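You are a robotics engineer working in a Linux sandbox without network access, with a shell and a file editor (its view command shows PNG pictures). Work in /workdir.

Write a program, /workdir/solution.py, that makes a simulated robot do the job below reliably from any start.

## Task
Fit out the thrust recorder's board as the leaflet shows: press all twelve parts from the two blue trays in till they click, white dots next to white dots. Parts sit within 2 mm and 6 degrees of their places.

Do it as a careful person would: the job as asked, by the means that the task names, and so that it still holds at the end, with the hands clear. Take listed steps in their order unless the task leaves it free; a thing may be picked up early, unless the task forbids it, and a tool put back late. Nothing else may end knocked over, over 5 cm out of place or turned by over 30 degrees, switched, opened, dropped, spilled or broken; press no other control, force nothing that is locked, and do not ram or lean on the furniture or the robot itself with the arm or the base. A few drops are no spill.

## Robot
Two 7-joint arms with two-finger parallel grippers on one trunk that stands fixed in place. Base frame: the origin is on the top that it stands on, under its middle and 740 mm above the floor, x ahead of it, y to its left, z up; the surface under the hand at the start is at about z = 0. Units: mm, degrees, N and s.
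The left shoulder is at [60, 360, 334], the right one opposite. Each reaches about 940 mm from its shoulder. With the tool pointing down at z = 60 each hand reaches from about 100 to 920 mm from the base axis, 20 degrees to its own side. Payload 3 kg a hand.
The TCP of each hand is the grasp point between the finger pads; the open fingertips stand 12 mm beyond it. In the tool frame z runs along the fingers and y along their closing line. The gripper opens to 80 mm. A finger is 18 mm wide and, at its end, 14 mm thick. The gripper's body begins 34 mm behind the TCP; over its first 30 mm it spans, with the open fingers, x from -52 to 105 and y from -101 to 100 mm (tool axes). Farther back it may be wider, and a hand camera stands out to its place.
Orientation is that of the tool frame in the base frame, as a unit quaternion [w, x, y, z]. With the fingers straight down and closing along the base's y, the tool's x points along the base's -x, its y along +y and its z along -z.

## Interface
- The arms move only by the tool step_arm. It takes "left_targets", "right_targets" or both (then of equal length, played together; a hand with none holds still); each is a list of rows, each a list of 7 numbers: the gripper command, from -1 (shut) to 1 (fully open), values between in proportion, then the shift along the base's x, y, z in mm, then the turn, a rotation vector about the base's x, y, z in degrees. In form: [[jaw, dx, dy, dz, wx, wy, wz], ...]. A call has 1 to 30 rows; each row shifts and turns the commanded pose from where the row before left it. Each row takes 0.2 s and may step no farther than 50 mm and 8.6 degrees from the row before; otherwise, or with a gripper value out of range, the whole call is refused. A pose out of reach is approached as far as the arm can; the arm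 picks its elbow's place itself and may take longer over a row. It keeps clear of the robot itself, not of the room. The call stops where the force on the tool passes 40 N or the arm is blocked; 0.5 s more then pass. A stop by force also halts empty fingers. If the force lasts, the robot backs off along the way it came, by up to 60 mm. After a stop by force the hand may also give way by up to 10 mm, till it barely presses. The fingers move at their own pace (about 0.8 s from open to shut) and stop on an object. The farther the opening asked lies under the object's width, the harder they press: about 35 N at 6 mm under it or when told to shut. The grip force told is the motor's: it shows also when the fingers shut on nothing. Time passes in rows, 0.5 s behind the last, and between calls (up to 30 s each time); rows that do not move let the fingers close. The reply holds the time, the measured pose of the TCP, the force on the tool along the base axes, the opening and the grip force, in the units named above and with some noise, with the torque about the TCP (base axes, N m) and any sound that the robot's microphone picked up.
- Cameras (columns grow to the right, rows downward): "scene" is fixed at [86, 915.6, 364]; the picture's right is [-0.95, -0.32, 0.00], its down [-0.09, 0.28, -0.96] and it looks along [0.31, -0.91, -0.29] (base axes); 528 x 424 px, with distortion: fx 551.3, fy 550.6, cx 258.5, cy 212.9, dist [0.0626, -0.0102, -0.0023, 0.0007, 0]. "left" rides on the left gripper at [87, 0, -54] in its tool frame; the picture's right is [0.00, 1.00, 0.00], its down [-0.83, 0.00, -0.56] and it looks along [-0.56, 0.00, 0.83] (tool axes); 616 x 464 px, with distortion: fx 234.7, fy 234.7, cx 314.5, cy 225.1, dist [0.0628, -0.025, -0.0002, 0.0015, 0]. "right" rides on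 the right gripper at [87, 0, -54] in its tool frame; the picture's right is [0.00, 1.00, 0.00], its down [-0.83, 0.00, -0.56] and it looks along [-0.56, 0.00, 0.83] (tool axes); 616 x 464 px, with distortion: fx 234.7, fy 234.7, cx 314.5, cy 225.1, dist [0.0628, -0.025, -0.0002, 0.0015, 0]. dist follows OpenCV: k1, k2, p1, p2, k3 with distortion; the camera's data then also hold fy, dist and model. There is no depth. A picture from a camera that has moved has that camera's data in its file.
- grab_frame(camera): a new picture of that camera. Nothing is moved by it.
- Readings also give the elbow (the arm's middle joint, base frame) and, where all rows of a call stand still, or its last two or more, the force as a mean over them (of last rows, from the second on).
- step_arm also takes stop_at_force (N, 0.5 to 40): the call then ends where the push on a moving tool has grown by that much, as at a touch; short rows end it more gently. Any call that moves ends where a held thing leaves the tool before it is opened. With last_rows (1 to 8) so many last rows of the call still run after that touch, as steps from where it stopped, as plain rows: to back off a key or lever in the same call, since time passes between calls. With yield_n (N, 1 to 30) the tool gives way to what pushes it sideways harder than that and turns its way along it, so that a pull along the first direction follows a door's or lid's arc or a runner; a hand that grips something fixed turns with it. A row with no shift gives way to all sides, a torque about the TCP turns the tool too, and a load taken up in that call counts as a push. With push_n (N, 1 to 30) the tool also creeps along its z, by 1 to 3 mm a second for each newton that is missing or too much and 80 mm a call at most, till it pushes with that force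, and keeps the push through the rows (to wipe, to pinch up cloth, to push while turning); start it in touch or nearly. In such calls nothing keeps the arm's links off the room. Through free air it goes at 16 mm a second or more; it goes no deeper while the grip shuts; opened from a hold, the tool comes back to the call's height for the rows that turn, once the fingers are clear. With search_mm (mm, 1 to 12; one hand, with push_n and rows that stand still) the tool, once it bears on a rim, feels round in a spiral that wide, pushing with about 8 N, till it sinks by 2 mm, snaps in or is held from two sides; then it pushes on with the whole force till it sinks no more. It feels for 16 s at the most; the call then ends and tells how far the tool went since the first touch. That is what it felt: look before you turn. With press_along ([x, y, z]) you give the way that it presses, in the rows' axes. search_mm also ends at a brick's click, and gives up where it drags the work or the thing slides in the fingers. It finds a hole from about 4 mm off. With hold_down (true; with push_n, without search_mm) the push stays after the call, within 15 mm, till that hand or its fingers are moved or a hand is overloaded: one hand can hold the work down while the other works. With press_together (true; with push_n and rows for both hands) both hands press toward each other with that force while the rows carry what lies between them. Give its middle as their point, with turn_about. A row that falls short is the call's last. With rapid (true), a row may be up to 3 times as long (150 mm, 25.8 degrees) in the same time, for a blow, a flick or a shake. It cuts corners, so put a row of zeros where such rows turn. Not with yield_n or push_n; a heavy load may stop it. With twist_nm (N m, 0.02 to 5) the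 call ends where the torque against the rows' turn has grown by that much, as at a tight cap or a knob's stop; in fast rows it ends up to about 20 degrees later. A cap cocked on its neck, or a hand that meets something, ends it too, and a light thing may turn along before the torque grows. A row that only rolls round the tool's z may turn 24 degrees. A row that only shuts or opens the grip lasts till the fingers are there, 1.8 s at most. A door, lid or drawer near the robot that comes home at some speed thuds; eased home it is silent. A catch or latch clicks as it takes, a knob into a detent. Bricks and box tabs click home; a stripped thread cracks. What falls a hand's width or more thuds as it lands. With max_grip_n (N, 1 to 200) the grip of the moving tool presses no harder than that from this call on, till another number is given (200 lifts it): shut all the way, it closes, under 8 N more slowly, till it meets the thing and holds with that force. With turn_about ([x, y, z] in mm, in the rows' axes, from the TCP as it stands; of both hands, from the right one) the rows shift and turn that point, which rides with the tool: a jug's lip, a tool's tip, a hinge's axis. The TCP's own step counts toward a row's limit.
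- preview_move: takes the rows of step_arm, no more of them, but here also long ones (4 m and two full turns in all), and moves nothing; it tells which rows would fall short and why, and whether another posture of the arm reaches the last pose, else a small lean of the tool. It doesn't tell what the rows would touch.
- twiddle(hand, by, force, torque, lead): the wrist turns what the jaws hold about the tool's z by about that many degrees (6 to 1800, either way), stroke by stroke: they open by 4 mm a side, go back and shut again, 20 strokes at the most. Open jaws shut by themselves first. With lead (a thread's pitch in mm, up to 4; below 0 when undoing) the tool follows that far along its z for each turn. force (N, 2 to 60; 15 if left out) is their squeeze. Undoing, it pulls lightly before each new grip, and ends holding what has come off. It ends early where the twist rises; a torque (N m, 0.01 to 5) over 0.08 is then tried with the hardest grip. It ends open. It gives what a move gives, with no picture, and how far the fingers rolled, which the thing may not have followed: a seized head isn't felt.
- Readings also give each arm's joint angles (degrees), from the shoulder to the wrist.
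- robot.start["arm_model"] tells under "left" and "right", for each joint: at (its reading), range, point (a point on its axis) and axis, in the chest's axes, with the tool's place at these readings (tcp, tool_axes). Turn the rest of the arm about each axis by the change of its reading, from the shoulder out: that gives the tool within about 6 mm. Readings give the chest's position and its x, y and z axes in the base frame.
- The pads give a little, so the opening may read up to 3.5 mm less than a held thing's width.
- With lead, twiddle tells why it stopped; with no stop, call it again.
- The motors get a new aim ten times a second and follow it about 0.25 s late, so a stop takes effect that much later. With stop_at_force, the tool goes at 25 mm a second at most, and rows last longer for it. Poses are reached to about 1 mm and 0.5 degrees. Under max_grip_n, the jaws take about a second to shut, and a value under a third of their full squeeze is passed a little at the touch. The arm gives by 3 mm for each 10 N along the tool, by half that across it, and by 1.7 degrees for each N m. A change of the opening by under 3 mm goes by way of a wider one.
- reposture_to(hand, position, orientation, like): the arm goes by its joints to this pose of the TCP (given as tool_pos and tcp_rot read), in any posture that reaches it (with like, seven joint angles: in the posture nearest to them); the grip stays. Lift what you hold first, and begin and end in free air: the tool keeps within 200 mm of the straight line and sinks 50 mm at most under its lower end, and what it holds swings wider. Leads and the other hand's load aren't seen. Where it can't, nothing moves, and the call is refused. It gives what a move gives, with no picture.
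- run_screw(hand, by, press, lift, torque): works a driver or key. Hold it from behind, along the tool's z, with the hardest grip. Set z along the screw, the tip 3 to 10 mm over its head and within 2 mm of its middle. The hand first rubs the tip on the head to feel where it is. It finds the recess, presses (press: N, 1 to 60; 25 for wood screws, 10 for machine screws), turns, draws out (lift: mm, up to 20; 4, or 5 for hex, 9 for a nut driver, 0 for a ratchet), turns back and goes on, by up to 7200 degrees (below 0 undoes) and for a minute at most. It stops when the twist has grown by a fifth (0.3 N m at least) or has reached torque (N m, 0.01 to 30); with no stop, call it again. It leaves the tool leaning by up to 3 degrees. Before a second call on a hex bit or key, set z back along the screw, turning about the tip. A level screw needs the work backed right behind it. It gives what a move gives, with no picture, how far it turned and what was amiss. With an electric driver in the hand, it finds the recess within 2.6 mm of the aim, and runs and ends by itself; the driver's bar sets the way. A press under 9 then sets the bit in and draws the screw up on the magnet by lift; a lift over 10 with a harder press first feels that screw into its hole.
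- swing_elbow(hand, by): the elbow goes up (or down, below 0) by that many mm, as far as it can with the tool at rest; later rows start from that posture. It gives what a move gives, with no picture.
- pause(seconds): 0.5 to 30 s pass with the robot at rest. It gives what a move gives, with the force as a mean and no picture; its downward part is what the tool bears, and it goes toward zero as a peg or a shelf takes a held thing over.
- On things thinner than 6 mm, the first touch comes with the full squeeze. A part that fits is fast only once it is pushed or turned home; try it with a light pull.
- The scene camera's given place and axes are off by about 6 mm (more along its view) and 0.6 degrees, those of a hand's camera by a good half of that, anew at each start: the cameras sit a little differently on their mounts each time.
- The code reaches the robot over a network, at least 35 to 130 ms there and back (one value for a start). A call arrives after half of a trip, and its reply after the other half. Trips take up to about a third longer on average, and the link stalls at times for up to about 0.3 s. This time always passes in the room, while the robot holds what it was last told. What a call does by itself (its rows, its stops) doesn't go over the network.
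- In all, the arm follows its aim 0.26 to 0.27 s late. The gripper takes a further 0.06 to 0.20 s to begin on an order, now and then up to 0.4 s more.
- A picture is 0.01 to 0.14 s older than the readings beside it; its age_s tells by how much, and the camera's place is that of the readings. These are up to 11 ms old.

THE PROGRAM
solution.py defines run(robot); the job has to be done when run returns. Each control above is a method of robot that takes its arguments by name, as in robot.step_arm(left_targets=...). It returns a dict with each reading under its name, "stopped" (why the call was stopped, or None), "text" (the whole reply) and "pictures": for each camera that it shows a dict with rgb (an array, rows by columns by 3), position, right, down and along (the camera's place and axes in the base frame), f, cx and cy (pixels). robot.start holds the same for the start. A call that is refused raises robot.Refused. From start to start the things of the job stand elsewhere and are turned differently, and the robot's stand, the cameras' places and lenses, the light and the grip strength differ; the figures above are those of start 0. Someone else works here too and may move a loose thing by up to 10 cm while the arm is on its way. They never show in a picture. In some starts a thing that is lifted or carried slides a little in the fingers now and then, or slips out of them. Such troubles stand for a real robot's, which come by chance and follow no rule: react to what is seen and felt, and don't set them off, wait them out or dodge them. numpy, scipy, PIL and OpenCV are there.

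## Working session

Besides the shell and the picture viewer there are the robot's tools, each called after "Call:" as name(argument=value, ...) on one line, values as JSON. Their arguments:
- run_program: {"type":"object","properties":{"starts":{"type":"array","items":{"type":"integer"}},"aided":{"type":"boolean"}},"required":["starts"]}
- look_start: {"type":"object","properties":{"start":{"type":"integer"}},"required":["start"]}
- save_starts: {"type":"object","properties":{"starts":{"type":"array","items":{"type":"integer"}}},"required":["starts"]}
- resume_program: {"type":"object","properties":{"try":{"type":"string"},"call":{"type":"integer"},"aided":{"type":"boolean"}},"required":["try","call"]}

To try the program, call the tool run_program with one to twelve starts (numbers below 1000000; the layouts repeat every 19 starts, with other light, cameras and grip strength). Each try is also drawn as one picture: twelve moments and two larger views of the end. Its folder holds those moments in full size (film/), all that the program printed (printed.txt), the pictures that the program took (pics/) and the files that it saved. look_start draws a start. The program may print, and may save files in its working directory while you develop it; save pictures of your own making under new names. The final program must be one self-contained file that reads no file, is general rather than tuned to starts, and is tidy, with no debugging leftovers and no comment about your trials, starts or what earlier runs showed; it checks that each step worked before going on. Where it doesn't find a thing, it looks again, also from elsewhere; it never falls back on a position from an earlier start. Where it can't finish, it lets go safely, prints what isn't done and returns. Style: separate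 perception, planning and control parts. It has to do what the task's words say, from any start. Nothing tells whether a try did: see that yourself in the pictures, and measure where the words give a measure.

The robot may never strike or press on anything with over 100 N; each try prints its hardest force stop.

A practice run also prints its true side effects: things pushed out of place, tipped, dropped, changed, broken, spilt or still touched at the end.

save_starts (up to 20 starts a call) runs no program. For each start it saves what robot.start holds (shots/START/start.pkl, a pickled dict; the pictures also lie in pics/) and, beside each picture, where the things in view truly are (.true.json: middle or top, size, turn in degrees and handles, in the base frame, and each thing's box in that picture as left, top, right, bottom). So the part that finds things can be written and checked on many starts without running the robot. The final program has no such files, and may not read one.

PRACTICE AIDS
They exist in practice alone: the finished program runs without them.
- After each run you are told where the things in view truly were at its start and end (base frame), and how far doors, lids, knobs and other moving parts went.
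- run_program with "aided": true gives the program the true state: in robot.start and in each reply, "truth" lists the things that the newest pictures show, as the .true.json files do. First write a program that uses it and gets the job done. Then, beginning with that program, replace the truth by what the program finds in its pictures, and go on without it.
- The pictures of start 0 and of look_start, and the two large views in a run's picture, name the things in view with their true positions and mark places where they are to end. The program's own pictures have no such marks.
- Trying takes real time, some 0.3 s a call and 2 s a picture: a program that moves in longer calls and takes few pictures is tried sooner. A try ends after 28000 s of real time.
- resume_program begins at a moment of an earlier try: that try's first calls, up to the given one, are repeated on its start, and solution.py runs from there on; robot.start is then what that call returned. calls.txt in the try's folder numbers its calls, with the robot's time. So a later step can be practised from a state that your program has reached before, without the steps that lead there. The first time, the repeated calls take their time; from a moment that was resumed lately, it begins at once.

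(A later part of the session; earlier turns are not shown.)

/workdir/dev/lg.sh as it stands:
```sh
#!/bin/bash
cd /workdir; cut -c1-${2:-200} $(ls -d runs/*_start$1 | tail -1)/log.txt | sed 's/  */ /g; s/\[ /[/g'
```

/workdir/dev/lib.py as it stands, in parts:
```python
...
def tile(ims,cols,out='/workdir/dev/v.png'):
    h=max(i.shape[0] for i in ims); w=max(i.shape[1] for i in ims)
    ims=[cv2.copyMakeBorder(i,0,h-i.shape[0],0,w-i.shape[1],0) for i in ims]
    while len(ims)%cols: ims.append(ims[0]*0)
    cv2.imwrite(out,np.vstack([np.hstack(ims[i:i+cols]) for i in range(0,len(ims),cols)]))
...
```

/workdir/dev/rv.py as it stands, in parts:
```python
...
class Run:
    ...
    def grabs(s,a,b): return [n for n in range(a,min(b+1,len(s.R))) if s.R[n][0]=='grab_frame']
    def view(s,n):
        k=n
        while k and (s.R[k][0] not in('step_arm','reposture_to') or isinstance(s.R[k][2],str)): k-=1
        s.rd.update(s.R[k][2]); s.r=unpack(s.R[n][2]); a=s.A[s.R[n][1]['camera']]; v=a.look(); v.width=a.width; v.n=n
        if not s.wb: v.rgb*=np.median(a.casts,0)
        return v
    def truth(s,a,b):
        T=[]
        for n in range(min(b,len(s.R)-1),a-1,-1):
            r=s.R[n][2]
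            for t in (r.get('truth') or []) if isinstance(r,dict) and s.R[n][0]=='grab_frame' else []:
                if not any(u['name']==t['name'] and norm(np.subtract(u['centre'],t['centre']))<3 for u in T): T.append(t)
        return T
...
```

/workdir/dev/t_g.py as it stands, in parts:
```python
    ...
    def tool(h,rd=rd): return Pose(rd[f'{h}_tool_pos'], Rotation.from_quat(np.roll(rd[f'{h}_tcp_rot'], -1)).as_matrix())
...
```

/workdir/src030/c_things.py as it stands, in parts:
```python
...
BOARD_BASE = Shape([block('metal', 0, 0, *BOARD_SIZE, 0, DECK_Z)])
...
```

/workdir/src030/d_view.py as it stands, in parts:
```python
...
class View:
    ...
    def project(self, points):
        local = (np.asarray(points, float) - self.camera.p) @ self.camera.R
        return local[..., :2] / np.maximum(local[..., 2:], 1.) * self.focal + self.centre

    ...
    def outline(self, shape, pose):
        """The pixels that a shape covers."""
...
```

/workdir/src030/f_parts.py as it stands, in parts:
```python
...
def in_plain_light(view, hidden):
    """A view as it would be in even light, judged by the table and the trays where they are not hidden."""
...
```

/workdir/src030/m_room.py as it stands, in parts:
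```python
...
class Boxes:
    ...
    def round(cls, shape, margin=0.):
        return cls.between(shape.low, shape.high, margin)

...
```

```bash
cd /workdir/dev; cat rv.py pics.py; cat z_log.py; ls -la ../runs/030_start223 ../runs/030_start226; ls
```

```text
"""views of a recorded run by call number, with logged calibration; truth by call"""
from replay import *
import re
class Run:
    def __init__(s,run,wb=True):
        s.dir=rundir(run); s.R=records(s.dir); s.st=unpack(s.R[0][2]); s.L=open(s.dir+'/log.txt').read().split('\n'); s.rd=dict(s.st)
        class Rb:
            start=s.st
            def grab_frame(q,camera): return s.r
        s.A={h:Arm(Rb(),h,s.rd,collections.Counter()) for h in SHOULDERS}; s.wb=wb
        for l in s.L:
            if ' calibrate ' in l:
                a=[np.array(x.split(),float) for x in re.findall(r'\[([^\]]*)\]',l)]; n=int(l.split()[0])
                while s.R[n][0]!='grab_frame': n-=1
                h=s.R[n][1]['camera']; s.A[h].eye=Pose(a[0],rot(a[1])); s.A[h].table_z=a[2][2]; s.board0=Pose(a[2],rot(Z*float(l.split(']')[-1].split()[0])))
        for n in s.grabs(0,25): s.view(n)
    def grabs(s,a,b): return [n for n in range(a,min(b+1,len(s.R))) if s.R[n][0]=='grab_frame']
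    def view(s,n):
        k=n
        while k and (s.R[k][0] not in('step_arm','reposture_to') or isinstance(s.R[k][2],str)): k-=1
        s.rd.update(s.R[k][2]); s.r=unpack(s.R[n][2]); a=s.A[s.R[n][1]['camera']]; v=a.look(); v.width=a.width; v.n=n
        if not s.wb: v.rgb*=np.median(a.casts,0)
        return v
    def truth(s,a,b):
        T=[]
        for n in range(min(b,len(s.R)-1),a-1,-1):
            r=s.R[n][2]
            for t in (r.get('truth') or []) if isinstance(r,dict) and s.R[n][0]=='grab_frame' else []:
                if not any(u['name']==t['name'] and norm(np.subtract(u['centre'],t['centre']))<3 for u in T): T.append(t)
        return T
def kind_of(t):
    w=t['name'].split(); return KN.get(w[1]) if len(w)>1 and 'tray' not in w else None
from replay import *
R=records(rundir(sys.argv[1]))
crop=[int(v) for v in os.environ.get('CROP','0,464,0,616').split(',')]; sc=float(os.environ.get('SC',.7)); ims=[]
for n in sys.argv[2:]:
    k=int(n)
    while R[k][0]!='grab_frame': k-=1
    im=list(unpack(R[k][2])['pictures'].values())[0]['rgb'][crop[0]:crop[1],crop[2]:crop[3]][::-1,::-1,::-1]
    im=cv2.resize(im,None,fx=sc,fy=sc,interpolation=cv2.INTER_CUBIC if sc>1 else cv2.INTER_AREA); cv2.putText(im,str(k),(3,14),0,.5,(255,255,255),1); ims.append(im)
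tile(ims,min(len(ims),max(1,1700//ims[0].shape[1])))


# ---- development only ----
import pickle, time, traceback, os, sys
np.set_printoptions(precision=2,suppress=True,linewidth=200)
REPLAY=globals().get('REPLAY')
LOG=sys.stdout if REPLAY else open('log.txt','w')
class Capped(BaseException): pass
CAP=2100
class Spy:
    def __init__(s,robot):
        s.r=robot; s.start=robot.start; s.Refused=robot.Refused; s.n=0; s.truth=[]; s.rec=None if REPLAY else open('rec.pkl','wb'); s.t=0; s.note('start',{},robot.start)
    def note(s,name,k,r):
        if isinstance(r,dict):
            s.truth=r.get('truth') or s.truth; s.t=r.get('t',s.t)
            r={**r,'pictures':{c:{**p,'rgb':cv2.imencode('.png',p['rgb'])[1]} for c,p in r.get('pictures',{}).items() if name in('start','grab_frame')}} if s.rec else r
        if s.rec: pickle.dump((name,k,r),s.rec); s.rec.flush()
    def __getattr__(s,n):
        def f(**k):
            s.n+=1
            if s.t>CAP: raise Capped
            try: r=getattr(s.r,n)(**k)
            except s.Refused as e: s.note(n,k,str(e)); log('   REFUSED',n,str(e)[:150]); raise
            s.note(n,k,r)
            if n=='preview_move':
                if 'every row' not in r['text']: log('   pv',r['text'].split()[0],r['text'].split('(row')[-1].replace('(1 is at the shoulder)','').replace(' reaches the last pose','').split('; it does')[0][:110])
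            else:
                if r.get('stopped'): log('   stop',str(r['stopped']).replace('the force on the tool changed by as much as was asked','TOUCH').split('; the commanded')[0][11:170])
                for l in r['text'].split('\n'):
                    if l.startswith('heard'): log('  ',l)
            return r
        return f
def log(*a): print('%4d'%SPY.n,*a,file=LOG,flush=True)
def P(p): return '%s y%.0f t%.0f'%(p.p.round(1),yaw_of(p),angle_between(-p.R[:,2],Z))
def truth_near(kind,pose,R=np.eye(3)):
    c=pose(kind.shape.middle); T=[t for t in SPY.truth if t['name'].split()[-1] in kind.name or t['name'].split()[1] in kind.name]
    T=[t for t in T if norm(c-t['centre'])<25]
    if not T: return ''
    t=min(T,key=lambda t:norm(c-t['centre'])); return 'TRUE d%s dyaw %.0f tilt %s'%(((c-t['centre'])@R).round(1),wrap(heading(pose.R[:,0])-t['yaw']),t['tilt'])
def after(owner,name,tell,before=None):
    old=owner[name] if isinstance(owner,dict) else getattr(owner,name)
    def new(*a,**k):
        t=time.process_time(); b=before(*a,**k) if before else None
        try: r=old(*a,**k)
        except Setback as e:
            if not hasattr(e,'told'): e.told=1; log('!!! SETBACK in',name,e)
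            raise
        try: s=tell(r,b,*a,**k) if tell else None
        except Exception as e: s='LOGFAIL %r'%e
        t=time.process_time()-t
        if s: log(name,s,'(%.0fs)'%t if t>4 else '')
        return r
    if isinstance(owner,dict): owner[name]=new
    else: setattr(owner,name,new)
G=globals()
after(G,'search_board',lambda r,b,*a:'%.2f %s %.0f'%(r[0],r[1].p.round(),heading(r[1].R[:,0])))
after(G,'calibrate',lambda r,b,v,*a:'%d views %s %s board %s %.1f misfit %.2f'%(len(v),r[0].p,rotvec(r[0].R),r[1].p,heading(r[1].R[:,0]),r[2]))
after(G,'recognise',lambda r,b,k,v,pl,*a:'%dv '%len(v)+('None %s %s'%(k[0].name,pl.round()) if r is None else '%s %s y%.0f up%s low%.1f s%.1f m%.2f %s'%(r.kind.name,r.pose(r.kind.shape.middle).round(1),heading(r.pose.R[:,0]),r.pose.R[2].round(1),lowest(r.kind,r.pose),r.strength,r.margin,truth_near(r.kind,r.pose))))
after(G,'refit',lambda r,b,k,v,p,*a:'%dv %s s%.1f %s'%(len(v),p.twist_to(r[0])[[0,1,2,5]].round(1),r[1],truth_near(k,r[0])))
after(G,'fit_grip',lambda r,b,v,k,g,*x:'%s marks %s %s'%(g.twist_to(r).round(1),[round(sum(c.marks(k,v.tool@r@Pose(R=rot(Z*t))) for c in gather([v],(v.tool@r)(k.shape.middle),k.radius+3,()))) for t in(0,180)],truth_near(k,v.tool@r,v.tool.R)))
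after(G,'fit_offered',lambda r,b,k,o,v,p:'%s facing %.0f dot %.0f %s'%(p.twist_to(r[0]).round(1),heading(r[1].R[:,0]),r[2],truth_near(k,r[0])))
_tb=track_board
def track_board(*a):
    r=_tb(*a); G['LIKE']=r[0]; return r
after(Scout,'follow_board',lambda r,b,s,*a:'%s %.2f %s'%(r,LIKE,b.twist_to(s.scene.board)[[0,1,2,5]].round(1)),lambda s,*a:s.scene.board)
after(Scene,'note_all',lambda r,b,s,o:'leaflet %s trays %s\n      '%(s.leaflet.p.round(),[t.p[:2].round().tolist() for t in s.trays])+' '.join('%s%s%s'%(p.kind.name[:4],p.place[:2].round().astype(int).tolist(),'' if p.is_likely else '?') for p in s.parts))
after(Fitter,'advance',None,lambda s,k:log('=====',k.label,'t=%.0f cpu=%.0f'%(SPY.t,time.process_time())))
after(Fitter,'pick',None,lambda s,h,p,o:log('pick',h,P(p.pose@o.tool),'in part',o.tool.p.round(1),'open',o.opening,'cost %.1f'%o.cost))
after(Fitter,'drag',None,lambda s,a,p,t,sh:log('drag',a.name,P(p.pose@t),sh))
after(Fitter,'hand_over',None,lambda s,a,b,t,m:log('hand_over',m.p,P(m@t.tool)))
after(Fitter,'put_down',lambda r,b,s,a:str(s.scene.parts[0].place.round()))
after(Fitter,'make_safe',lambda *a:'done')
after(Scout,'feel_table_height',lambda r,b,s,a:'%.2f'%r)
after(Fitter,'push_home',lambda r,*a:str(r))
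after(Arm,'is_held_down',lambda r,b,a:'%s %s'%(r,a.force))
after(Scout,'sees_seated',lambda r,*a:'' if r else 'NO')
after(Hands,'try_travel',lambda r,b,s,a,g,*x,**k:'' if r else 'NO %s %s'%(a.name,P(g)))
after(Arm,'swing',lambda r,b,a,q,*x:'%s off %s'%(q.round(),(a.posture-q).round()) if r and abs(a.posture-q).max()>12 else '')
after(Arm,'ease_in',lambda r,b,a,p,*x:'short %.1f off %s F %s'%(r,((a.pose.p-p.p)@p.R).round(1),a.force))
after(G,'buzzer_spin',lambda r,b,v,p:'%d %s'%(r,truth_near(BUZZER,p)))
after(Arm,'rub',lambda r,b,a,*x:' '.join('%.1f/%.0f/%.0f'%(p[2],f[2],norm(f[:2])) for p,f in STEPS),lambda *a:STEPS.clear())
after(Arm,'grip',lambda r,b,a,k,p,h:'w %.1f/%.1f F %s'%(a.width,h.width,a.force))
STEPS=[]; W=[]
after(Arm,'weigh',lambda r,b,a:W.append(r))
after(Arm,'lift_free',lambda r,b,a,*x:'%s %s w %.1f'%(r,np.round(W,1),a.width) if r else '',lambda *a:W.clear())
after(Arm,'step',lambda r,b,a,*x:STEPS.append((a.pose.p,a.force)))
after(Arm,'press',lambda r,b,a,g,*x:'%s h%.1f %s '%(*r,P(g))+' '.join('%.1f/%.0f'%(p[2]-g.p[2],f[2]) for p,f in STEPS)+' side %s F %s'%(((STEPS[-2][0]-g.p)@g.R)[:2].round(1),(STEPS[-2][1]@g.R)[:2].round()),lambda *a:STEPS.clear())
for _n in('find','get_bearings','survey','confirm'): after(Scout,_n,None)
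for _n in('take_stock','seat','check_seated'): after(Fitter,_n,None)
after(Fitter,'inspect',lambda *a:'done',lambda s:log('===== INSPECT'))
Fitter.MOST_STEPS=10
_run=run
def run(robot):
    global SPY
    SPY=Spy(robot)
    try: _run(SPY)
    except Capped: log('CAPPED')
    except Exception: log(traceback.format_exc()); raise
    log('END t=%.0f cpu=%.0f'%(SPY.t,time.process_time()))
../runs/030_start223:
total 57072
drwxr-xr-x   4 agent agent     4096 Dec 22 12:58 .
drwxr-xr-x 167 agent agent     4096 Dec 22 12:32 ..
-rw-r--r--   1 agent agent    21930 Jan  1  1970 calls.txt
drwxr-xr-x   2 agent agent     4096 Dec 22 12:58 film
-rw-r--r--   1 agent agent  1339014 Jan  1  1970 film.png
-rw-r--r--   1 agent agent    17926 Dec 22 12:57 log.txt
drwxr-xr-x   2 agent agent    12288 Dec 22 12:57 pics
-rw-r--r--   1 agent agent      235 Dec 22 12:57 printed.txt
-rw-r--r--   1 agent agent 56857085 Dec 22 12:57 rec.pkl
-rw-r--r--   1 agent agent   156831 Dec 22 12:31 solution.py

../runs/030_start226:
total 52836
drwxr-xr-x   4 agent agent     4096 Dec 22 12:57 .
drwxr-xr-x 167 agent agent     4096 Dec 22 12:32 ..
-rw-r--r--   1 agent agent    19123 Jan  1  1970 calls.txt
drwxr-xr-x   2 agent agent     4096 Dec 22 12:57 film
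-rw-r--r--   1 agent agent  1429068 Jan  1  1970 film.png
-rw-r--r--   1 agent agent    16697 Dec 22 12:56 log.txt
drwxr-xr-x   2 agent agent    12288 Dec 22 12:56 pics
-rw-r--r--   1 agent agent      442 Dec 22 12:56 printed.txt
-rw-r--r--   1 agent agent 52436084 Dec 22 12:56 rec.pkl
-rw-r--r--   1 agent agent   156831 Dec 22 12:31 solution.py
a.log
ag.log
ag1.pkl
ag_2.py
ag_make.py
b.log
b1.txt
b2.txt
ba0.py
ba1.py
base.py
bench.py
bfit.log
bfit.py
boardA.png
boardB.png
boardC.png
bs.pkl
bz1.py
bz_2.py
bz_3.py
bz_4.py
bz_data.py
bz_lib.py
c9.json
cal0.py
cal4.pkl
cals.pkl
cam.py
ch1.py
ch2.py
ch3.py
closefits.pkl
col.py
col2.py
colours.pkl
crops.py
dump
e1.py
e2.py
e3.py
e4.py
ed.py
fg
fg1.pkl
fg_1.py
fg_2.py
fg_3.py
fg_lib.py
fg_make.log
fg_make.py
fg_stat.py
grips0.pkl
held.py
ho
ho4.pkl
ho_1.py
ho_2.py
ho_3.py
ho_4.py
ho_5.py
ho_lib.py
ho_make.py
ho_v.py
kin.py
leafL0.png
leafL1.png
leafL2.png
leafL3.png
leafR0.png
leafR1.png
lg.sh
lib.py
m1.txt
m2.txt
mfit.py
mfit2.log
mfit2.py
mfit3.py
mk.sh
mk_bs.py
mock.py
mock_r.py
o0.txt
o1.txt
old.py
parts_fit.pkl
pics.py
rec.txt
replay.py
rv.py
scenes.png
show.py
st_1.py
sv_1.py
swf.npy
swf2.npy
swf4.npy
swings.pkl
t_124.py
t_9.py
t_9b.py
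t_9c.py
t_9d.py
t_9e.py
t_a.py
t_b.py
t_b2.py
t_b3.py
t_b4.py
t_b5.py
t_b6.py
t_b7.py
t_b8.py
t_bs.py
t_c.py
t_c2.py
t_cal.py
t_calls.py
t_dump.py
t_e.py
t_f.py
t_fit.py
t_g.py
t_grip.py
t_h.py
t_h2.py
t_ho.py
t_ho2.py
t_i.py
t_j.py
t_k.py
t_l.py
t_m.py
t_n.py
t_o.py
t_one.py
t_p.py
t_pl2.py
t_plan.py
t_q.py
t_r.py
t_rec.py
t_ref.py
t_ref2.py
t_ref3.py
t_ref4.py
t_rest.py
t_s.py
t_s2.py
t_stop.py
t_sur.py
t_sv.py
t_sv2.py
t_u.py
t_v.py
t_w.py
t_wb.py
t_x.py
t_z.py
tab.py
tab.txt
v.png
v1.png
v2.png
x_1.py
x_2.py
x_common.py
x_data.py
x_rep.py
z_askew.py
z_bear.py
z_focus.py
z_log.py
z_probe4.py
z_probe9.py
z_rests.py
z_short.py
```

```bash
cd /workdir; dev/lg.sh 226 170 | grep -n "ODD\|recognise\|SETBACK\|pick\|=====" | head -50
```

```text
16: 140 recognise 1v knob [237.1 -222.7 14.3] y0 up[0. -0. 1.] low7.0 s5.4 m0.93 TRUE d[0.1 0.3 2.3] dyaw 92 tilt 0 
17: 143 recognise 2v knob [237. -223.1 12. ] y-5 up[-0. -0. 1.] low4.7 s1.7 m0.96 TRUE d[0. -0.1 0. ] dyaw 87 tilt 0 
18: 143 recognise 2v amplifier [287.4 -230.1 9.6] y167 up[-0. -0. 1.] low4.2 s4.3 m0.17 TRUE d[0.4 -0.1 0.6] dyaw -0 tilt 0 
19: 154 pick right [242.7 -227.1 29.9] y-35 t50 in part [6. -3.4 25.4] open 25 cost 6.2
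23: 171 ODD REST MENU y 1
29: 213 ===== MENU t=254 cpu=34
30: 218 recognise 1v knob [168.3 -16.7 6.8] y7 up[0. 0. 1.] low-0.5 s5.6 m0.45 TRUE d[0.3 -0.7 -2.2] dyaw 8 tilt 87 
31: 221 recognise 2v knob [168.4 -16.8 7.7] y24 up[-0. 0. 1.] low0.4 s1.0 m0.60 TRUE d[0.4 -0.8 -1.3] dyaw 25 tilt 87 
32: 224 pick left [168.5 -16.8 15. ] y-81 t0 in part [0. 0. 14.6] open 25 cost 0.0
48: 279 !!! SETBACK in seat the knob does not go in as it is held
57: 331 ===== MENU t=390 cpu=45
58: 336 recognise 1v knob [228.9 19.8 15.7] y2 up[-0. -0. 1.] low8.4 s5.3 m0.56 TRUE d[-1.1 -1.2 6.7] dyaw 41 tilt 87 
59: 339 recognise 2v knob [229.3 20.5 9.7] y9 up[-0. 0. 1.] low2.4 s2.1 m0.50 TRUE d[-0.7 -0.5 0.7] dyaw 48 tilt 87 
60: 342 pick right [229.3 20.4 15.5] y-246 t0 in part [0. 0. 14.6] open 25 cost 0.0
74: 369 !!! SETBACK in seat the knob could not be lined up with its socket
84: 417 ===== MENU t=485 cpu=58
85: 421 recognise 1v knob [228.4 24.1 3.6] y0 up[-0. -0. 1.] low-3.7 s5.7 m0.29 TRUE d[-0.6 -0.9 -5.4] dyaw 98 tilt 87 
86: 424 recognise 2v knob [229.1 24.7 8.3] y20 up[0. -0. 1.] low1.0 s2.9 m0.38 TRUE d[0.1 -0.3 -0.7] dyaw 118 tilt 87 
87: 428 pick left [229.1 24.7 15.2] y-115 t0 in part [0. 0. 14.6] open 25 cost 0.0
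103: 490 !!! SETBACK in seat the knob does not go in as it is held
112: 536 ===== MENU t=625 cpu=71
113: 541 recognise 1v knob [232.6 18.4 12.8] y2 up[0.3 -0.2 0.9] low2.9 s4.3 m0.27 TRUE d[1.6 -0.6 3.8] dyaw 115 tilt 87 
114: 544 recognise 2v knob [229.3 18.6 7. ] y27 up[0. 0. 1.] low-0.3 s3.8 m0.31 TRUE d[-1.7 -0.4 -2. ] dyaw 140 tilt 87 
115: 547 pick right [229.3 18.6 14.7] y-243 t0 in part [0. 0. 14.6] open 25 cost 0.0
118: 557 !!! SETBACK in grip the right hand did not get a proper hold of the knob
124: 599 ===== MENU t=701 cpu=80
125: 603 recognise 1v knob [229.5 18.4 4.3] y-15 up[-0. -0. 1.] low-3.0 s5.7 m0.36 TRUE d[-0.5 0.4 -4.7] dyaw 97 tilt 87 
126: 606 recognise 2v knob [229.6 18.8 11.7] y-7 up[0. -0. 1.] low4.4 s0.8 m0.48 TRUE d[-0.4 0.8 2.7] dyaw 105 tilt 87 
127: 610 pick left [229.6 18.8 19. ] y-112 t0 in part [0. 0. 14.6] open 25 cost 0.0
145: 668 !!! SETBACK in seat the knob does not go in as it is held
153: 714 ===== MENU t=835 cpu=94
154: 718 recognise 1v knob [230.8 18.4 14.3] y8 up[0. -0. 1.] low7.0 s5.3 m0.37 TRUE d[-1.2 -0.6 5.3] dyaw 130 tilt 87 
155: 721 recognise 2v knob [230.3 18.3 10.4] y14 up[-0. 0. 1.] low3.1 s2.9 m0.35 TRUE d[-1.7 -0.7 1.4] dyaw 136 tilt 87 
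156: 724 pick right [230.3 18.3 17.7] y-256 t0 in part [0. 0. 14.6] open 25 cost 0.0
159: 732 !!! SETBACK in grip the right hand did not get a proper hold of the knob
165: 774 ===== MENU t=903 cpu=104
166: 778 recognise 1v knob [229.5 17.6 6.5] y-1 up[-0. -0. 1.] low-0.8 s5.6 m0.41 TRUE d[0.5 -0.4 -2.5] dyaw 117 tilt 87 
167: 781 recognise 2v knob [229.3 17.9 11.4] y11 up[-0. -0. 1.] low4.1 s0.9 m0.55 TRUE d[0.3 -0.1 2.4] dyaw 129 tilt 87 
168: 785 pick left [229.3 17.9 18.7] y-109 t0 in part [0. 0. 14.6] open 25 cost 0.0
184: 841 !!! SETBACK in seat the knob does not go in as it is held
```

```bash
cd /workdir/dev; export OMP_NUM_THREADS=1; cat lib.py | head -40; cat replay.py | head -30; cat > kn_1.py <<'E'
from rv import *
import pickle
D=[]
for st in ('223','226'):
    R=Run(st)
    prev=None
    for l in R.L:
        if 'recognise' in l and ' knob ' in l and 'TRUE' in l:
            n=int(l.split()[0]); g=R.grabs(0,n)
            if '2v' in l:
                vs=[R.view(k) for k in g[-2:]]
                t=[t for t in R.truth(g[-2],g[-1]) if 'knob' in t['name']][0]
                vs=[in_plain_light(v,v.outline(BOARD_BASE,R.board0)) for v in vs]
                D.append((st,n,vs,t))
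ims=[]
for st,n,vs,t in D:
    for v in vs:
        u,w=v.project(np.array(t['centre'],float)).round().astype(int)
        im=(np.pad(v.rgb,((40,40),(40,40),(0,0)))[w+10:w+70,u+10:u+70][::-1,::-1,::-1].clip(0,1)*255).astype(np.uint8)
        im=cv2.resize(im,None,fx=3.4,fy=3.4,interpolation=cv2.INTER_CUBIC); cv2.putText(im,'%s %d t%d'%(st,v.n,t['tilt']),(3,14),0,.5,(255,255,255),1); ims.append(im)
tile(ims,8)
for d in D:
    for v in d[2]: v.rgb=v.rgb.astype(np.float16)
pickle.dump([(a,b,[v.__dict__ | dict(tool=(v.tool.p,v.tool.R),camera=(v.camera.p,v.camera.R)) for v in vs],t) for a,b,vs,t in D],open('kn.pkl','wb'))
print(D[-1][3])
E
python3 kn_1.py; ls -la kn.pkl
```

```text
import glob,pickle,os,sys,time,json
for _f in sorted(glob.glob('/workdir/src/[a-y]_*.py')): exec(compile(open(_f).read(),_f,'exec'))
np.set_printoptions(precision=2,suppress=True,linewidth=170)
def load(f): return pickle.load(open(f,'rb'))
def tile(ims,cols,out='/workdir/dev/v.png'):
    h=max(i.shape[0] for i in ims); w=max(i.shape[1] for i in ims)
    ims=[cv2.copyMakeBorder(i,0,h-i.shape[0],0,w-i.shape[1],0) for i in ims]
    while len(ims)%cols: ims.append(ims[0]*0)
    cv2.imwrite(out,np.vstack([np.hstack(ims[i:i+cols]) for i in range(0,len(ims),cols)]))
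def overlay(patch,pose,px=220,text='',lines=True):
    im=np.clip(patch.image[...,::-1]*255,0,255).astype(np.uint8)
    im=cv2.resize(im,None,fx=4,fy=4,interpolation=cv2.INTER_CUBIC)
    if lines and pose is not None:
        c=patch.draw(pose,4); e=(c!=np.roll(c,1,0))|(c!=np.roll(c,1,1)); im[e]=(255,0,255)
    s=px/max(im.shape[:2]); im=np.ascontiguousarray(cv2.resize(im,None,fx=s,fy=s,interpolation=cv2.INTER_AREA)[::-1,::-1])
    cv2.putText(im,text,(2,11),0,.38,(255,255,255),1); return im
def mounts(run): return {h:(Pose(m[0],m[1]),Pose(m[2],m[3])) for h,m in load(f'{run}/mounts.pkl').items()}
def getview(f,mount=None):
    d=load(f); h=d['hand']
    v=View(d['pic'],mount or mounts(os.path.dirname(f))[h][0]); v.tool=v.told@Pose(*d['eye']).inv(); v.truth=d['truth']; v.hand=h; v.width=d['width']
    v.clear&=~grow(v.outline(Shape(finger_solids(d['width'])+HAND_SOLIDS[:1]),v.tool),4); return v
def u8(im): return np.ascontiguousarray(np.clip(im[...,::-1]*255,0,255).astype(np.uint8))
KN={'amplifier':AMPLIFIER,'current':CURRENT,'processor':PROCESSOR,'clock':CLOCK,'display':DISPLAY,'relay':RELAY,'buzzer':BUZZER,'terminal':PLUG,'fuse':FUSE,'menu':KNOB}
def fitfile(f):
    n,p,R=load(f); return [k for k in KINDS if k.name==n][0],Pose(p,R)
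"""replay(run, upto) re-runs the present code on a recorded try; gives the Fitter at that call."""
import lib
lib.REPLAY=True
exec(compile(open('/workdir/dev/z_log.py').read(),'z_log','exec'),lib.__dict__)
from lib import *
class _S: n=0; truth=[]; t=0
lib.SPY=_S(); lib.LOG=open(os.devnull,'w')
class Done(BaseException): pass
def records(run):
    R=[]
    with open(run+'/rec.pkl','rb') as f:
        while True:
            try: R.append(pickle.load(f))
            except EOFError: return R
def unpack(r): return {**r,'pictures':{c:{**p,'rgb':cv2.imdecode(p['rgb'],1)} for c,p in r['pictures'].items()}}
def rundir(s): return s if '/' in str(s) else sorted(glob.glob(f'/workdir/runs/*_start{s}'))[-1]
class Fake:
    class Refused(Exception): pass
    def __init__(s,run,upto): s.R=records(rundir(run)); s.start=unpack(s.R[0][2]); s.i=0; s.upto=upto
    def __getattr__(s,n):
        def f(**k):
            s.i+=1
            if s.i>s.upto or s.i>=len(s.R): raise Done
            if s.R[s.i][0]!=n: print('DIVERGED at',s.i,n,s.R[s.i][0]); raise Done
            r=s.R[s.i][2]
            if isinstance(r,str): raise s.Refused(r)
            return unpack(r)
        return f
def replay(run,upto=10**9,quiet=True):
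    lib.SPY=Spy(Fake(run,upto)); f=Fitter(lib.SPY)
{'name': 'silver menu knob', 'centre': [229.0, 18.0, 9.0], 'size': [18.0, 18.0, 15.0], 'yaw': -118.0, 'tilt': 87, 'foot_top_z': [-3.0, 21.0]}
-rw-r--r-- 1 agent agent 64044167 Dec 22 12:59 kn.pkl
```

View /workdir/dev/v.png

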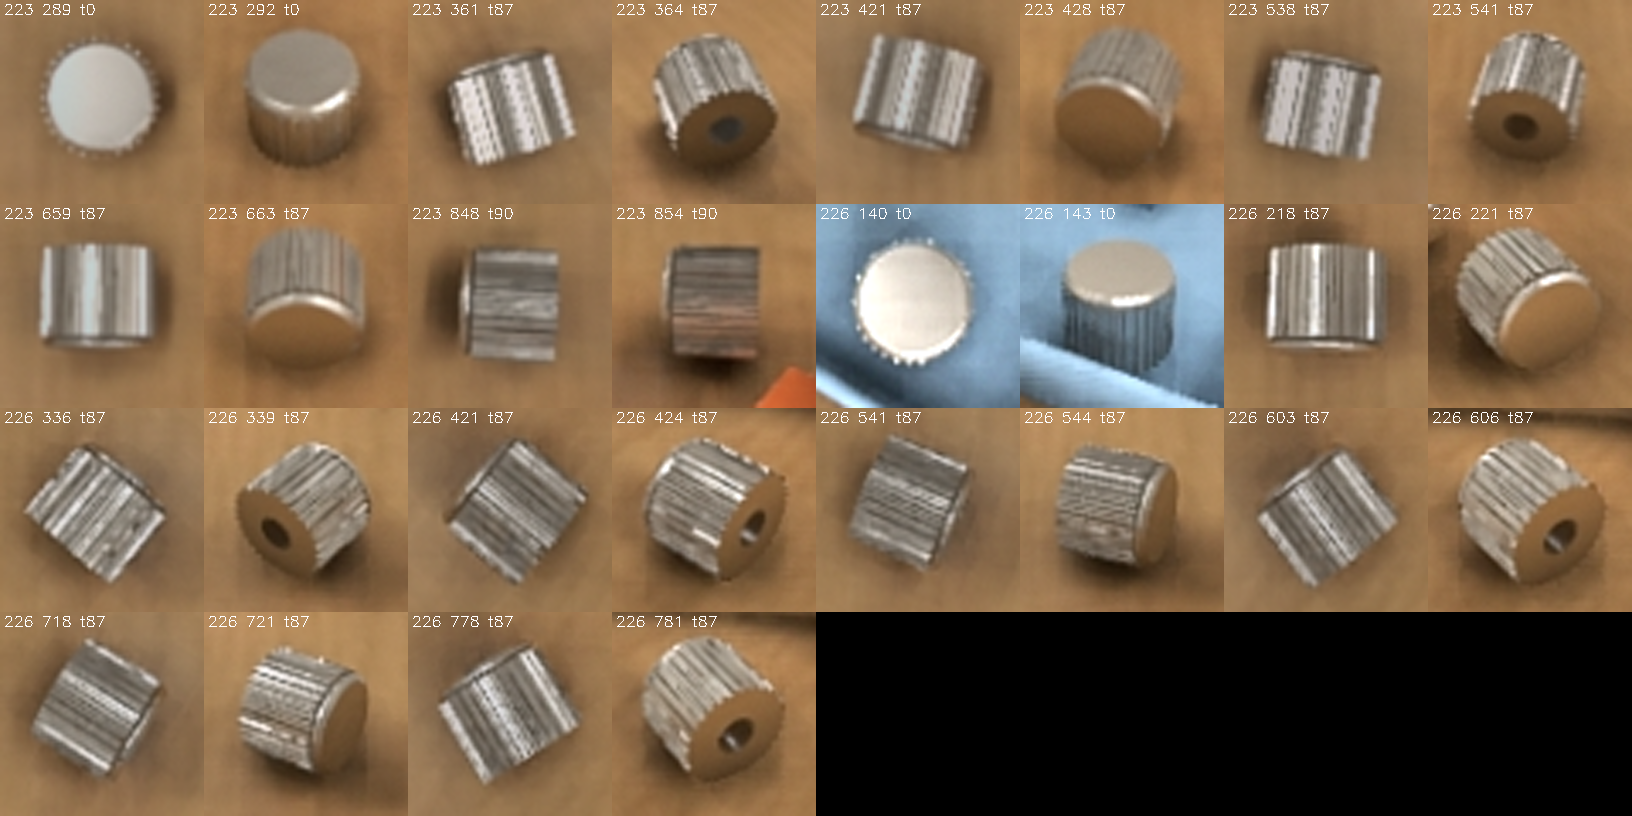

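```bash
cd /workdir; cat src/n_sight.py src/o_holds.py
```

```text
# ======================================================================================================================
# Planning: where to look from
# ======================================================================================================================

EYE_PLACE, EYE_SLANT = np.array([87., 0, -54]), 34.
VIEW_SHIFTS = ((0, 0), (35, -35), (-35, 0), (70, 15), (-70, -35))  # y, x: each new look at the table is from elsewhere

# Between the hands, in their own axes: where the taker starts, the two poses that it looks from, and the giver's retreat.
STAND_OFF, LOOK_ASKANCE, LOOK_CLOSE, BACK_OFF = (Pose([x, 0, -z]) for x, z in ((0, 110), (-45, 70), (0, 22), (0, 70)))


def vantage(target, yaw, tilt, slant, distance, aside=0.):
    """The tool's pose from which its camera sees a target from that distance, and that far from straight above."""
    turn = hand_turn(yaw, tilt)
    return Pose(target - distance * hand_turn(yaw, slant) @ rot(X * aside)[:, 2] - turn @ EYE_PLACE, turn)


def overhead_poses(y, x=390.):
    """Poses for a look straight down from high above, the best first."""
    return [vantage(np.array([x - back, y, 0]), 0, -EYE_SLANT, 0, 340) for back in (0, 40, 80)]


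def search_places(shift):
    """Pairs of places (y, x) to look for the board from, beginning in the middle of the table."""
    return [np.add([(y, 390) for y in pair], shift) for pair in ((80, -80), (-200, 200), (320, -320))]


def survey_places(middle, shift):
    """The places (y, x) to survey the table from: a row across it and two near the robot."""
    row = np.add([(middle + offset, 390) for offset in (-410, -240, -70, 70, 240, 410)], shift)
    return [*row, *((y + shift[0] / 2, 240.) for y in (-150, 150))]


def parking_poses(hand):
    """Where a hand waits, high up at its own side; the best first."""
    return [Pose([x, 350 * side_of(hand), z], DOWN) for x, z in ((350, 660), (400, 570), (430, 470))]


def calibration_poses(hand, board):
    """For each of several quite different views of the board, the poses that would do, the best first."""
    ahead = bearing(hand, board.p) / 3
    wishes = ((0, -32, 0, 50), (0, 8, 0, -50), (-75, -15, 0, 0), (-35, -30, -40, -40), (35, 0, -20, 40), (75, -15, 0, 0))
    return [[vantage(board.p + [x, y, DECK_Z], ahead + yaw * share, tilt, tilt + EYE_SLANT - 4, distance)
             for distance, share in ((155, 1), (185, 1), (185, .6), (230, .6))] for yaw, tilt, x, y in wishes]


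def new_angle_on(place, finding, views):
    """A measure of misfit for the direction of a look: first from above, then unlike the others and at the part's top."""
    top = finding.pose.R[:, 2] if finding else Z

    def misfit(direction):
        if not views:
            return angle_between(direction, Z)
        nearest = min(angle_between(direction, view.camera.p - place) for view in views)
        return 1.5 * max(0, 38 - nearest) + (abs(top[2]) < .7) * max(0, angle_between(direction, top) - 55)

    return misfit


def close_poses(scene, tools, target, misfit, liked):
    """Hands and poses for a close look at a place, the best first.

    `tools` has each hand's present pose, `misfit` tells by how many degrees a direction to look from is off the wish.
    """
    choices = []
    for yaw, tilt, dip, aside, distance in itertools.product(range(-180, 180, 30), (12, 0, -20, -35, -50), (4, -12, -30),
                                                             (0, 25, -25), (130, 170, 220)):
        pose = vantage(target, yaw, tilt, tilt + EYE_SLANT + dip, distance, aside)
        direction = pose(EYE_PLACE) - target
        if angle_between(direction, Z) < 52:
            cost = misfit(direction) / 7 + (distance - 130) / 25 + (abs(dip) + abs(aside)) / 30 + abs(tilt + 10) / 40
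            for hand, tool in tools.items():
                swing = abs(wrist_turn(hand, pose) - wrist_turn(hand, tool))
                choices.append((cost + strain(hand, pose) + swing / 120 + 3 * (hand != liked), hand, pose))
    obstacles, seen = scene.obstacles(), collections.Counter()
    for cost, hand, pose in sorted(choices, key=first):
        body, eye, turn = hand_boxes(FULL_OPENING).at(pose), pose(EYE_PLACE), (hand, *pose.R.round(2).flat)
        if (np.isfinite(cost) and seen[turn] < 2 and body.bottom() > 30 and body.gap(obstacles) > 6
                and Boxes.rod(eye, target + 20 * unit(eye - target)).gap(scene.bulky) > 0):
            seen[turn] += 1
            yield hand, pose


# ======================================================================================================================
# Planning: how to hold a part
# ======================================================================================================================

PLAYS = (4., 3., 2.)  # how much room each finger may be given as it comes down beside a part


class Hold:
    """A way to hold a part from one side: the tool's pose in its frame, the width held, the openings before and after."""

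    def __init__(self, side, tool, least_width, width, play, cost):
        self.side, self.tool, self.cost = side, tool, cost
        self.least_width, self.width = least_width, width  # these differ where the fuse's blades may meet a finger
        self.opening, self.letting_go = int(round(width + 2 * play)), int(round(width + 4))


def extent(kind, direction):
    """Half the size of a part's body along a direction of its own frame."""
    half = np.ptp(kind.body, axis=0) / 2
    if kind.is_round:
        return half[0] * norm(direction[:2]) + half[2] * abs(direction[2])
    return half @ abs(direction)


def upper_side(kind, pose):
    """The side of a part that faces up, as a direction in its own frame."""
    up = pose.R[2]
    if kind.is_round and abs(up[2]) < .7:
        return unit(up * [1, 1, 0])
    axis = abs(up * [1, 1, 1 + .6 * kind.is_flat]).argmax()
    return np.eye(3)[axis] * np.sign(up[axis])


def closing_lines(kind, side):
    """The directions in which the fingers can close when they come from that side."""
    if abs(side[2]) > .7:
        return [rot(Z * turn)[:, 1] for turn in range(0, 360, 15 if kind.is_round else 90)]
    return [np.cross(side, Z), np.cross(Z, side), Z, -Z]


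def hold_at(kind, side, line, bite, slide=0., tilt=0., play=4., cost=0.):
    """Fingers that come from a side, close along a line and reach `bite` past the body's near face."""
    across = np.cross(side, line)
    turn = np.array([across, line, -side]).T @ rot(-Y * tilt)
    lowest_corner = FINGER_REACH * abs(turn[:, 2] @ side) + FINGER_WIDTH / 2 * abs(turn[:, 0] @ side)
    place = (kind.body.mean(0) + side * (extent(kind, side) - bite + lowest_corner)
             + across * (slide - 9 * turn[:, 2] @ across))
    width = 2 * extent(kind, line)
    if abs(line[2]) > .7 and not kind.pins:
        place, width = place - Z * (kind.body[:, 2].mean() - kind.height / 2), kind.height
    return Hold(side, Pose(place, turn), 2 * extent(kind, line), width, play, cost)


def bites(kind, side, line=Y):
    """How far the fingers may reach down a part, the firmest first. They never squeeze on pins, which stick in the pads."""
    if abs(line[2]) > .7 and kind.pins:
        above_pins = extent(kind, side) - max(side[:2] @ pin[:2] for pin in kind.pins) - 1.8
        return [above_pins] * int(above_pins > 3)
    if kind.is_flat and abs(side[2]) > .7:
        return [3.4] if side[2] > 0 else [4.3, 2.6]
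    full = 2 * extent(kind, side) - (1.5 if abs(side[2]) > .7 else .9)
    shallow = (9.5,) if kind.is_round and abs(side[2]) < .7 else (6.5, 3.8)
    return [min(full, 12.)] + [bite for bite in shallow if bite < full - 1]


def dot_cost(kind, side, line):
    """The buzzer can spin in the fingers, so it is best held with its dot toward the hand's camera."""
    return max(0, angle_between(BUZZER_DOT, np.cross(side, line)) - 25) / 35 if kind is BUZZER and side[2] > .7 else 0.


def holds(kind, side, tilts, farthest):
    """The holds on a part from one side with these tilts, off its middle by so much at most; the best first."""
    found = []
    for line in closing_lines(kind, side):
        room = extent(kind, np.cross(side, line))
        steps = [step for step in (3, 6, 9, 13) if step <= min(farthest, room + 2 * (not kind.is_round))]
        slides = [0] + steps + [-step for step in steps]
        for (rank, bite), slide, tilt, play in itertools.product(enumerate(bites(kind, side, line)), slides, tilts, PLAYS):
            cost = (rank + abs(slide) / 4 + abs(tilt) / 12 + (4 - play) / 1.5 + 4 * (abs(line[2]) > .7)
                    + (extent(kind, line) > room + 1) * (2 if room < 4 else .5) + dot_cost(kind, side, line))
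            deeper = kind.is_flat * (side[2] > .7) * min(abs(tilt) / 12, 3)
            found.append(hold_at(kind, side, line, bite + deeper, slide, tilt, play, cost))
    return sorted(found, key=lambda hold: hold.cost)


def handover_holds(kind, side):
    """Pairs of holds for turning a part pins-down: one hand has it from the given side, the other takes it from above."""
    pairs, half = [], extent(kind, Z)
    for line, flip, play in itertools.product(closing_lines(kind, side), (1, -1), PLAYS):
        if abs(line[2]) > .7:
            continue
        cost = (4 - play) / 1.5 + dot_cost(kind, Z, flip * line) / 2
        if kind.is_flat:
            givers = [hold_at(kind, side, line, bite, play=play) for bite in bites(kind, side)] * int(side[2] < -.7)
            taker = hold_at(kind, Z, flip * np.cross(Z, line), bites(kind, Z)[0])
        else:
            taker = hold_at(kind, Z, flip * line, half - .5)
            if side[2] < -.7:
                givers = [hold_at(kind, side, line, half - 1, play=play)]
            else:
                camera_up = np.cross(side, line)[2]
                givers = [hold_at(kind, side, line, bites(kind, side)[0], -camera_up * (FINGER_WIDTH / 2 + 1), play=play)]
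                cost += 2 * (camera_up > 0) + (taker.tool.R[:, 0] @ side > 0)
        for rank, giver in enumerate(givers):
            if HAND_BOXES.at(giver.tool).gap(HAND_BOXES.at(taker.tool)) > 2:
                giver.cost = cost + rank
                pairs.append((giver, taker))
    return sorted(pairs, key=lambda pair: pair[0].cost)


def meeting_poses(giver_hand, giver, taker):
    """Poses of a part in mid-air at which the two hands, leaning toward each other, could both hold it."""
    one, two = -giver.tool.R[:, 2], -taker.tool.R[:, 2]
    toward = unit(one - two)
    if norm(one + two) > .5:
        ups, heights = [unit(one + two)], (140, 220)
    else:
        cameras = giver.tool.R[:, 0] + taker.tool.R[:, 0]
        ups, heights = [unit(cameras if norm(cameras) > .5 else giver.tool.R[:, 0]) * sign for sign in (1, -1)], (200, 300)
    for spin, z, x, up in itertools.product((0, 25, -25, 50, -50), heights, (400, 350, 300), ups):
        outward = rot(Z * spin) @ Y * side_of(giver_hand)
        turn = np.array([outward, Z, np.cross(outward, Z)]).T @ np.array([toward, up, np.cross(toward, up)])
        yield Pose([x, 0, z], turn)
```

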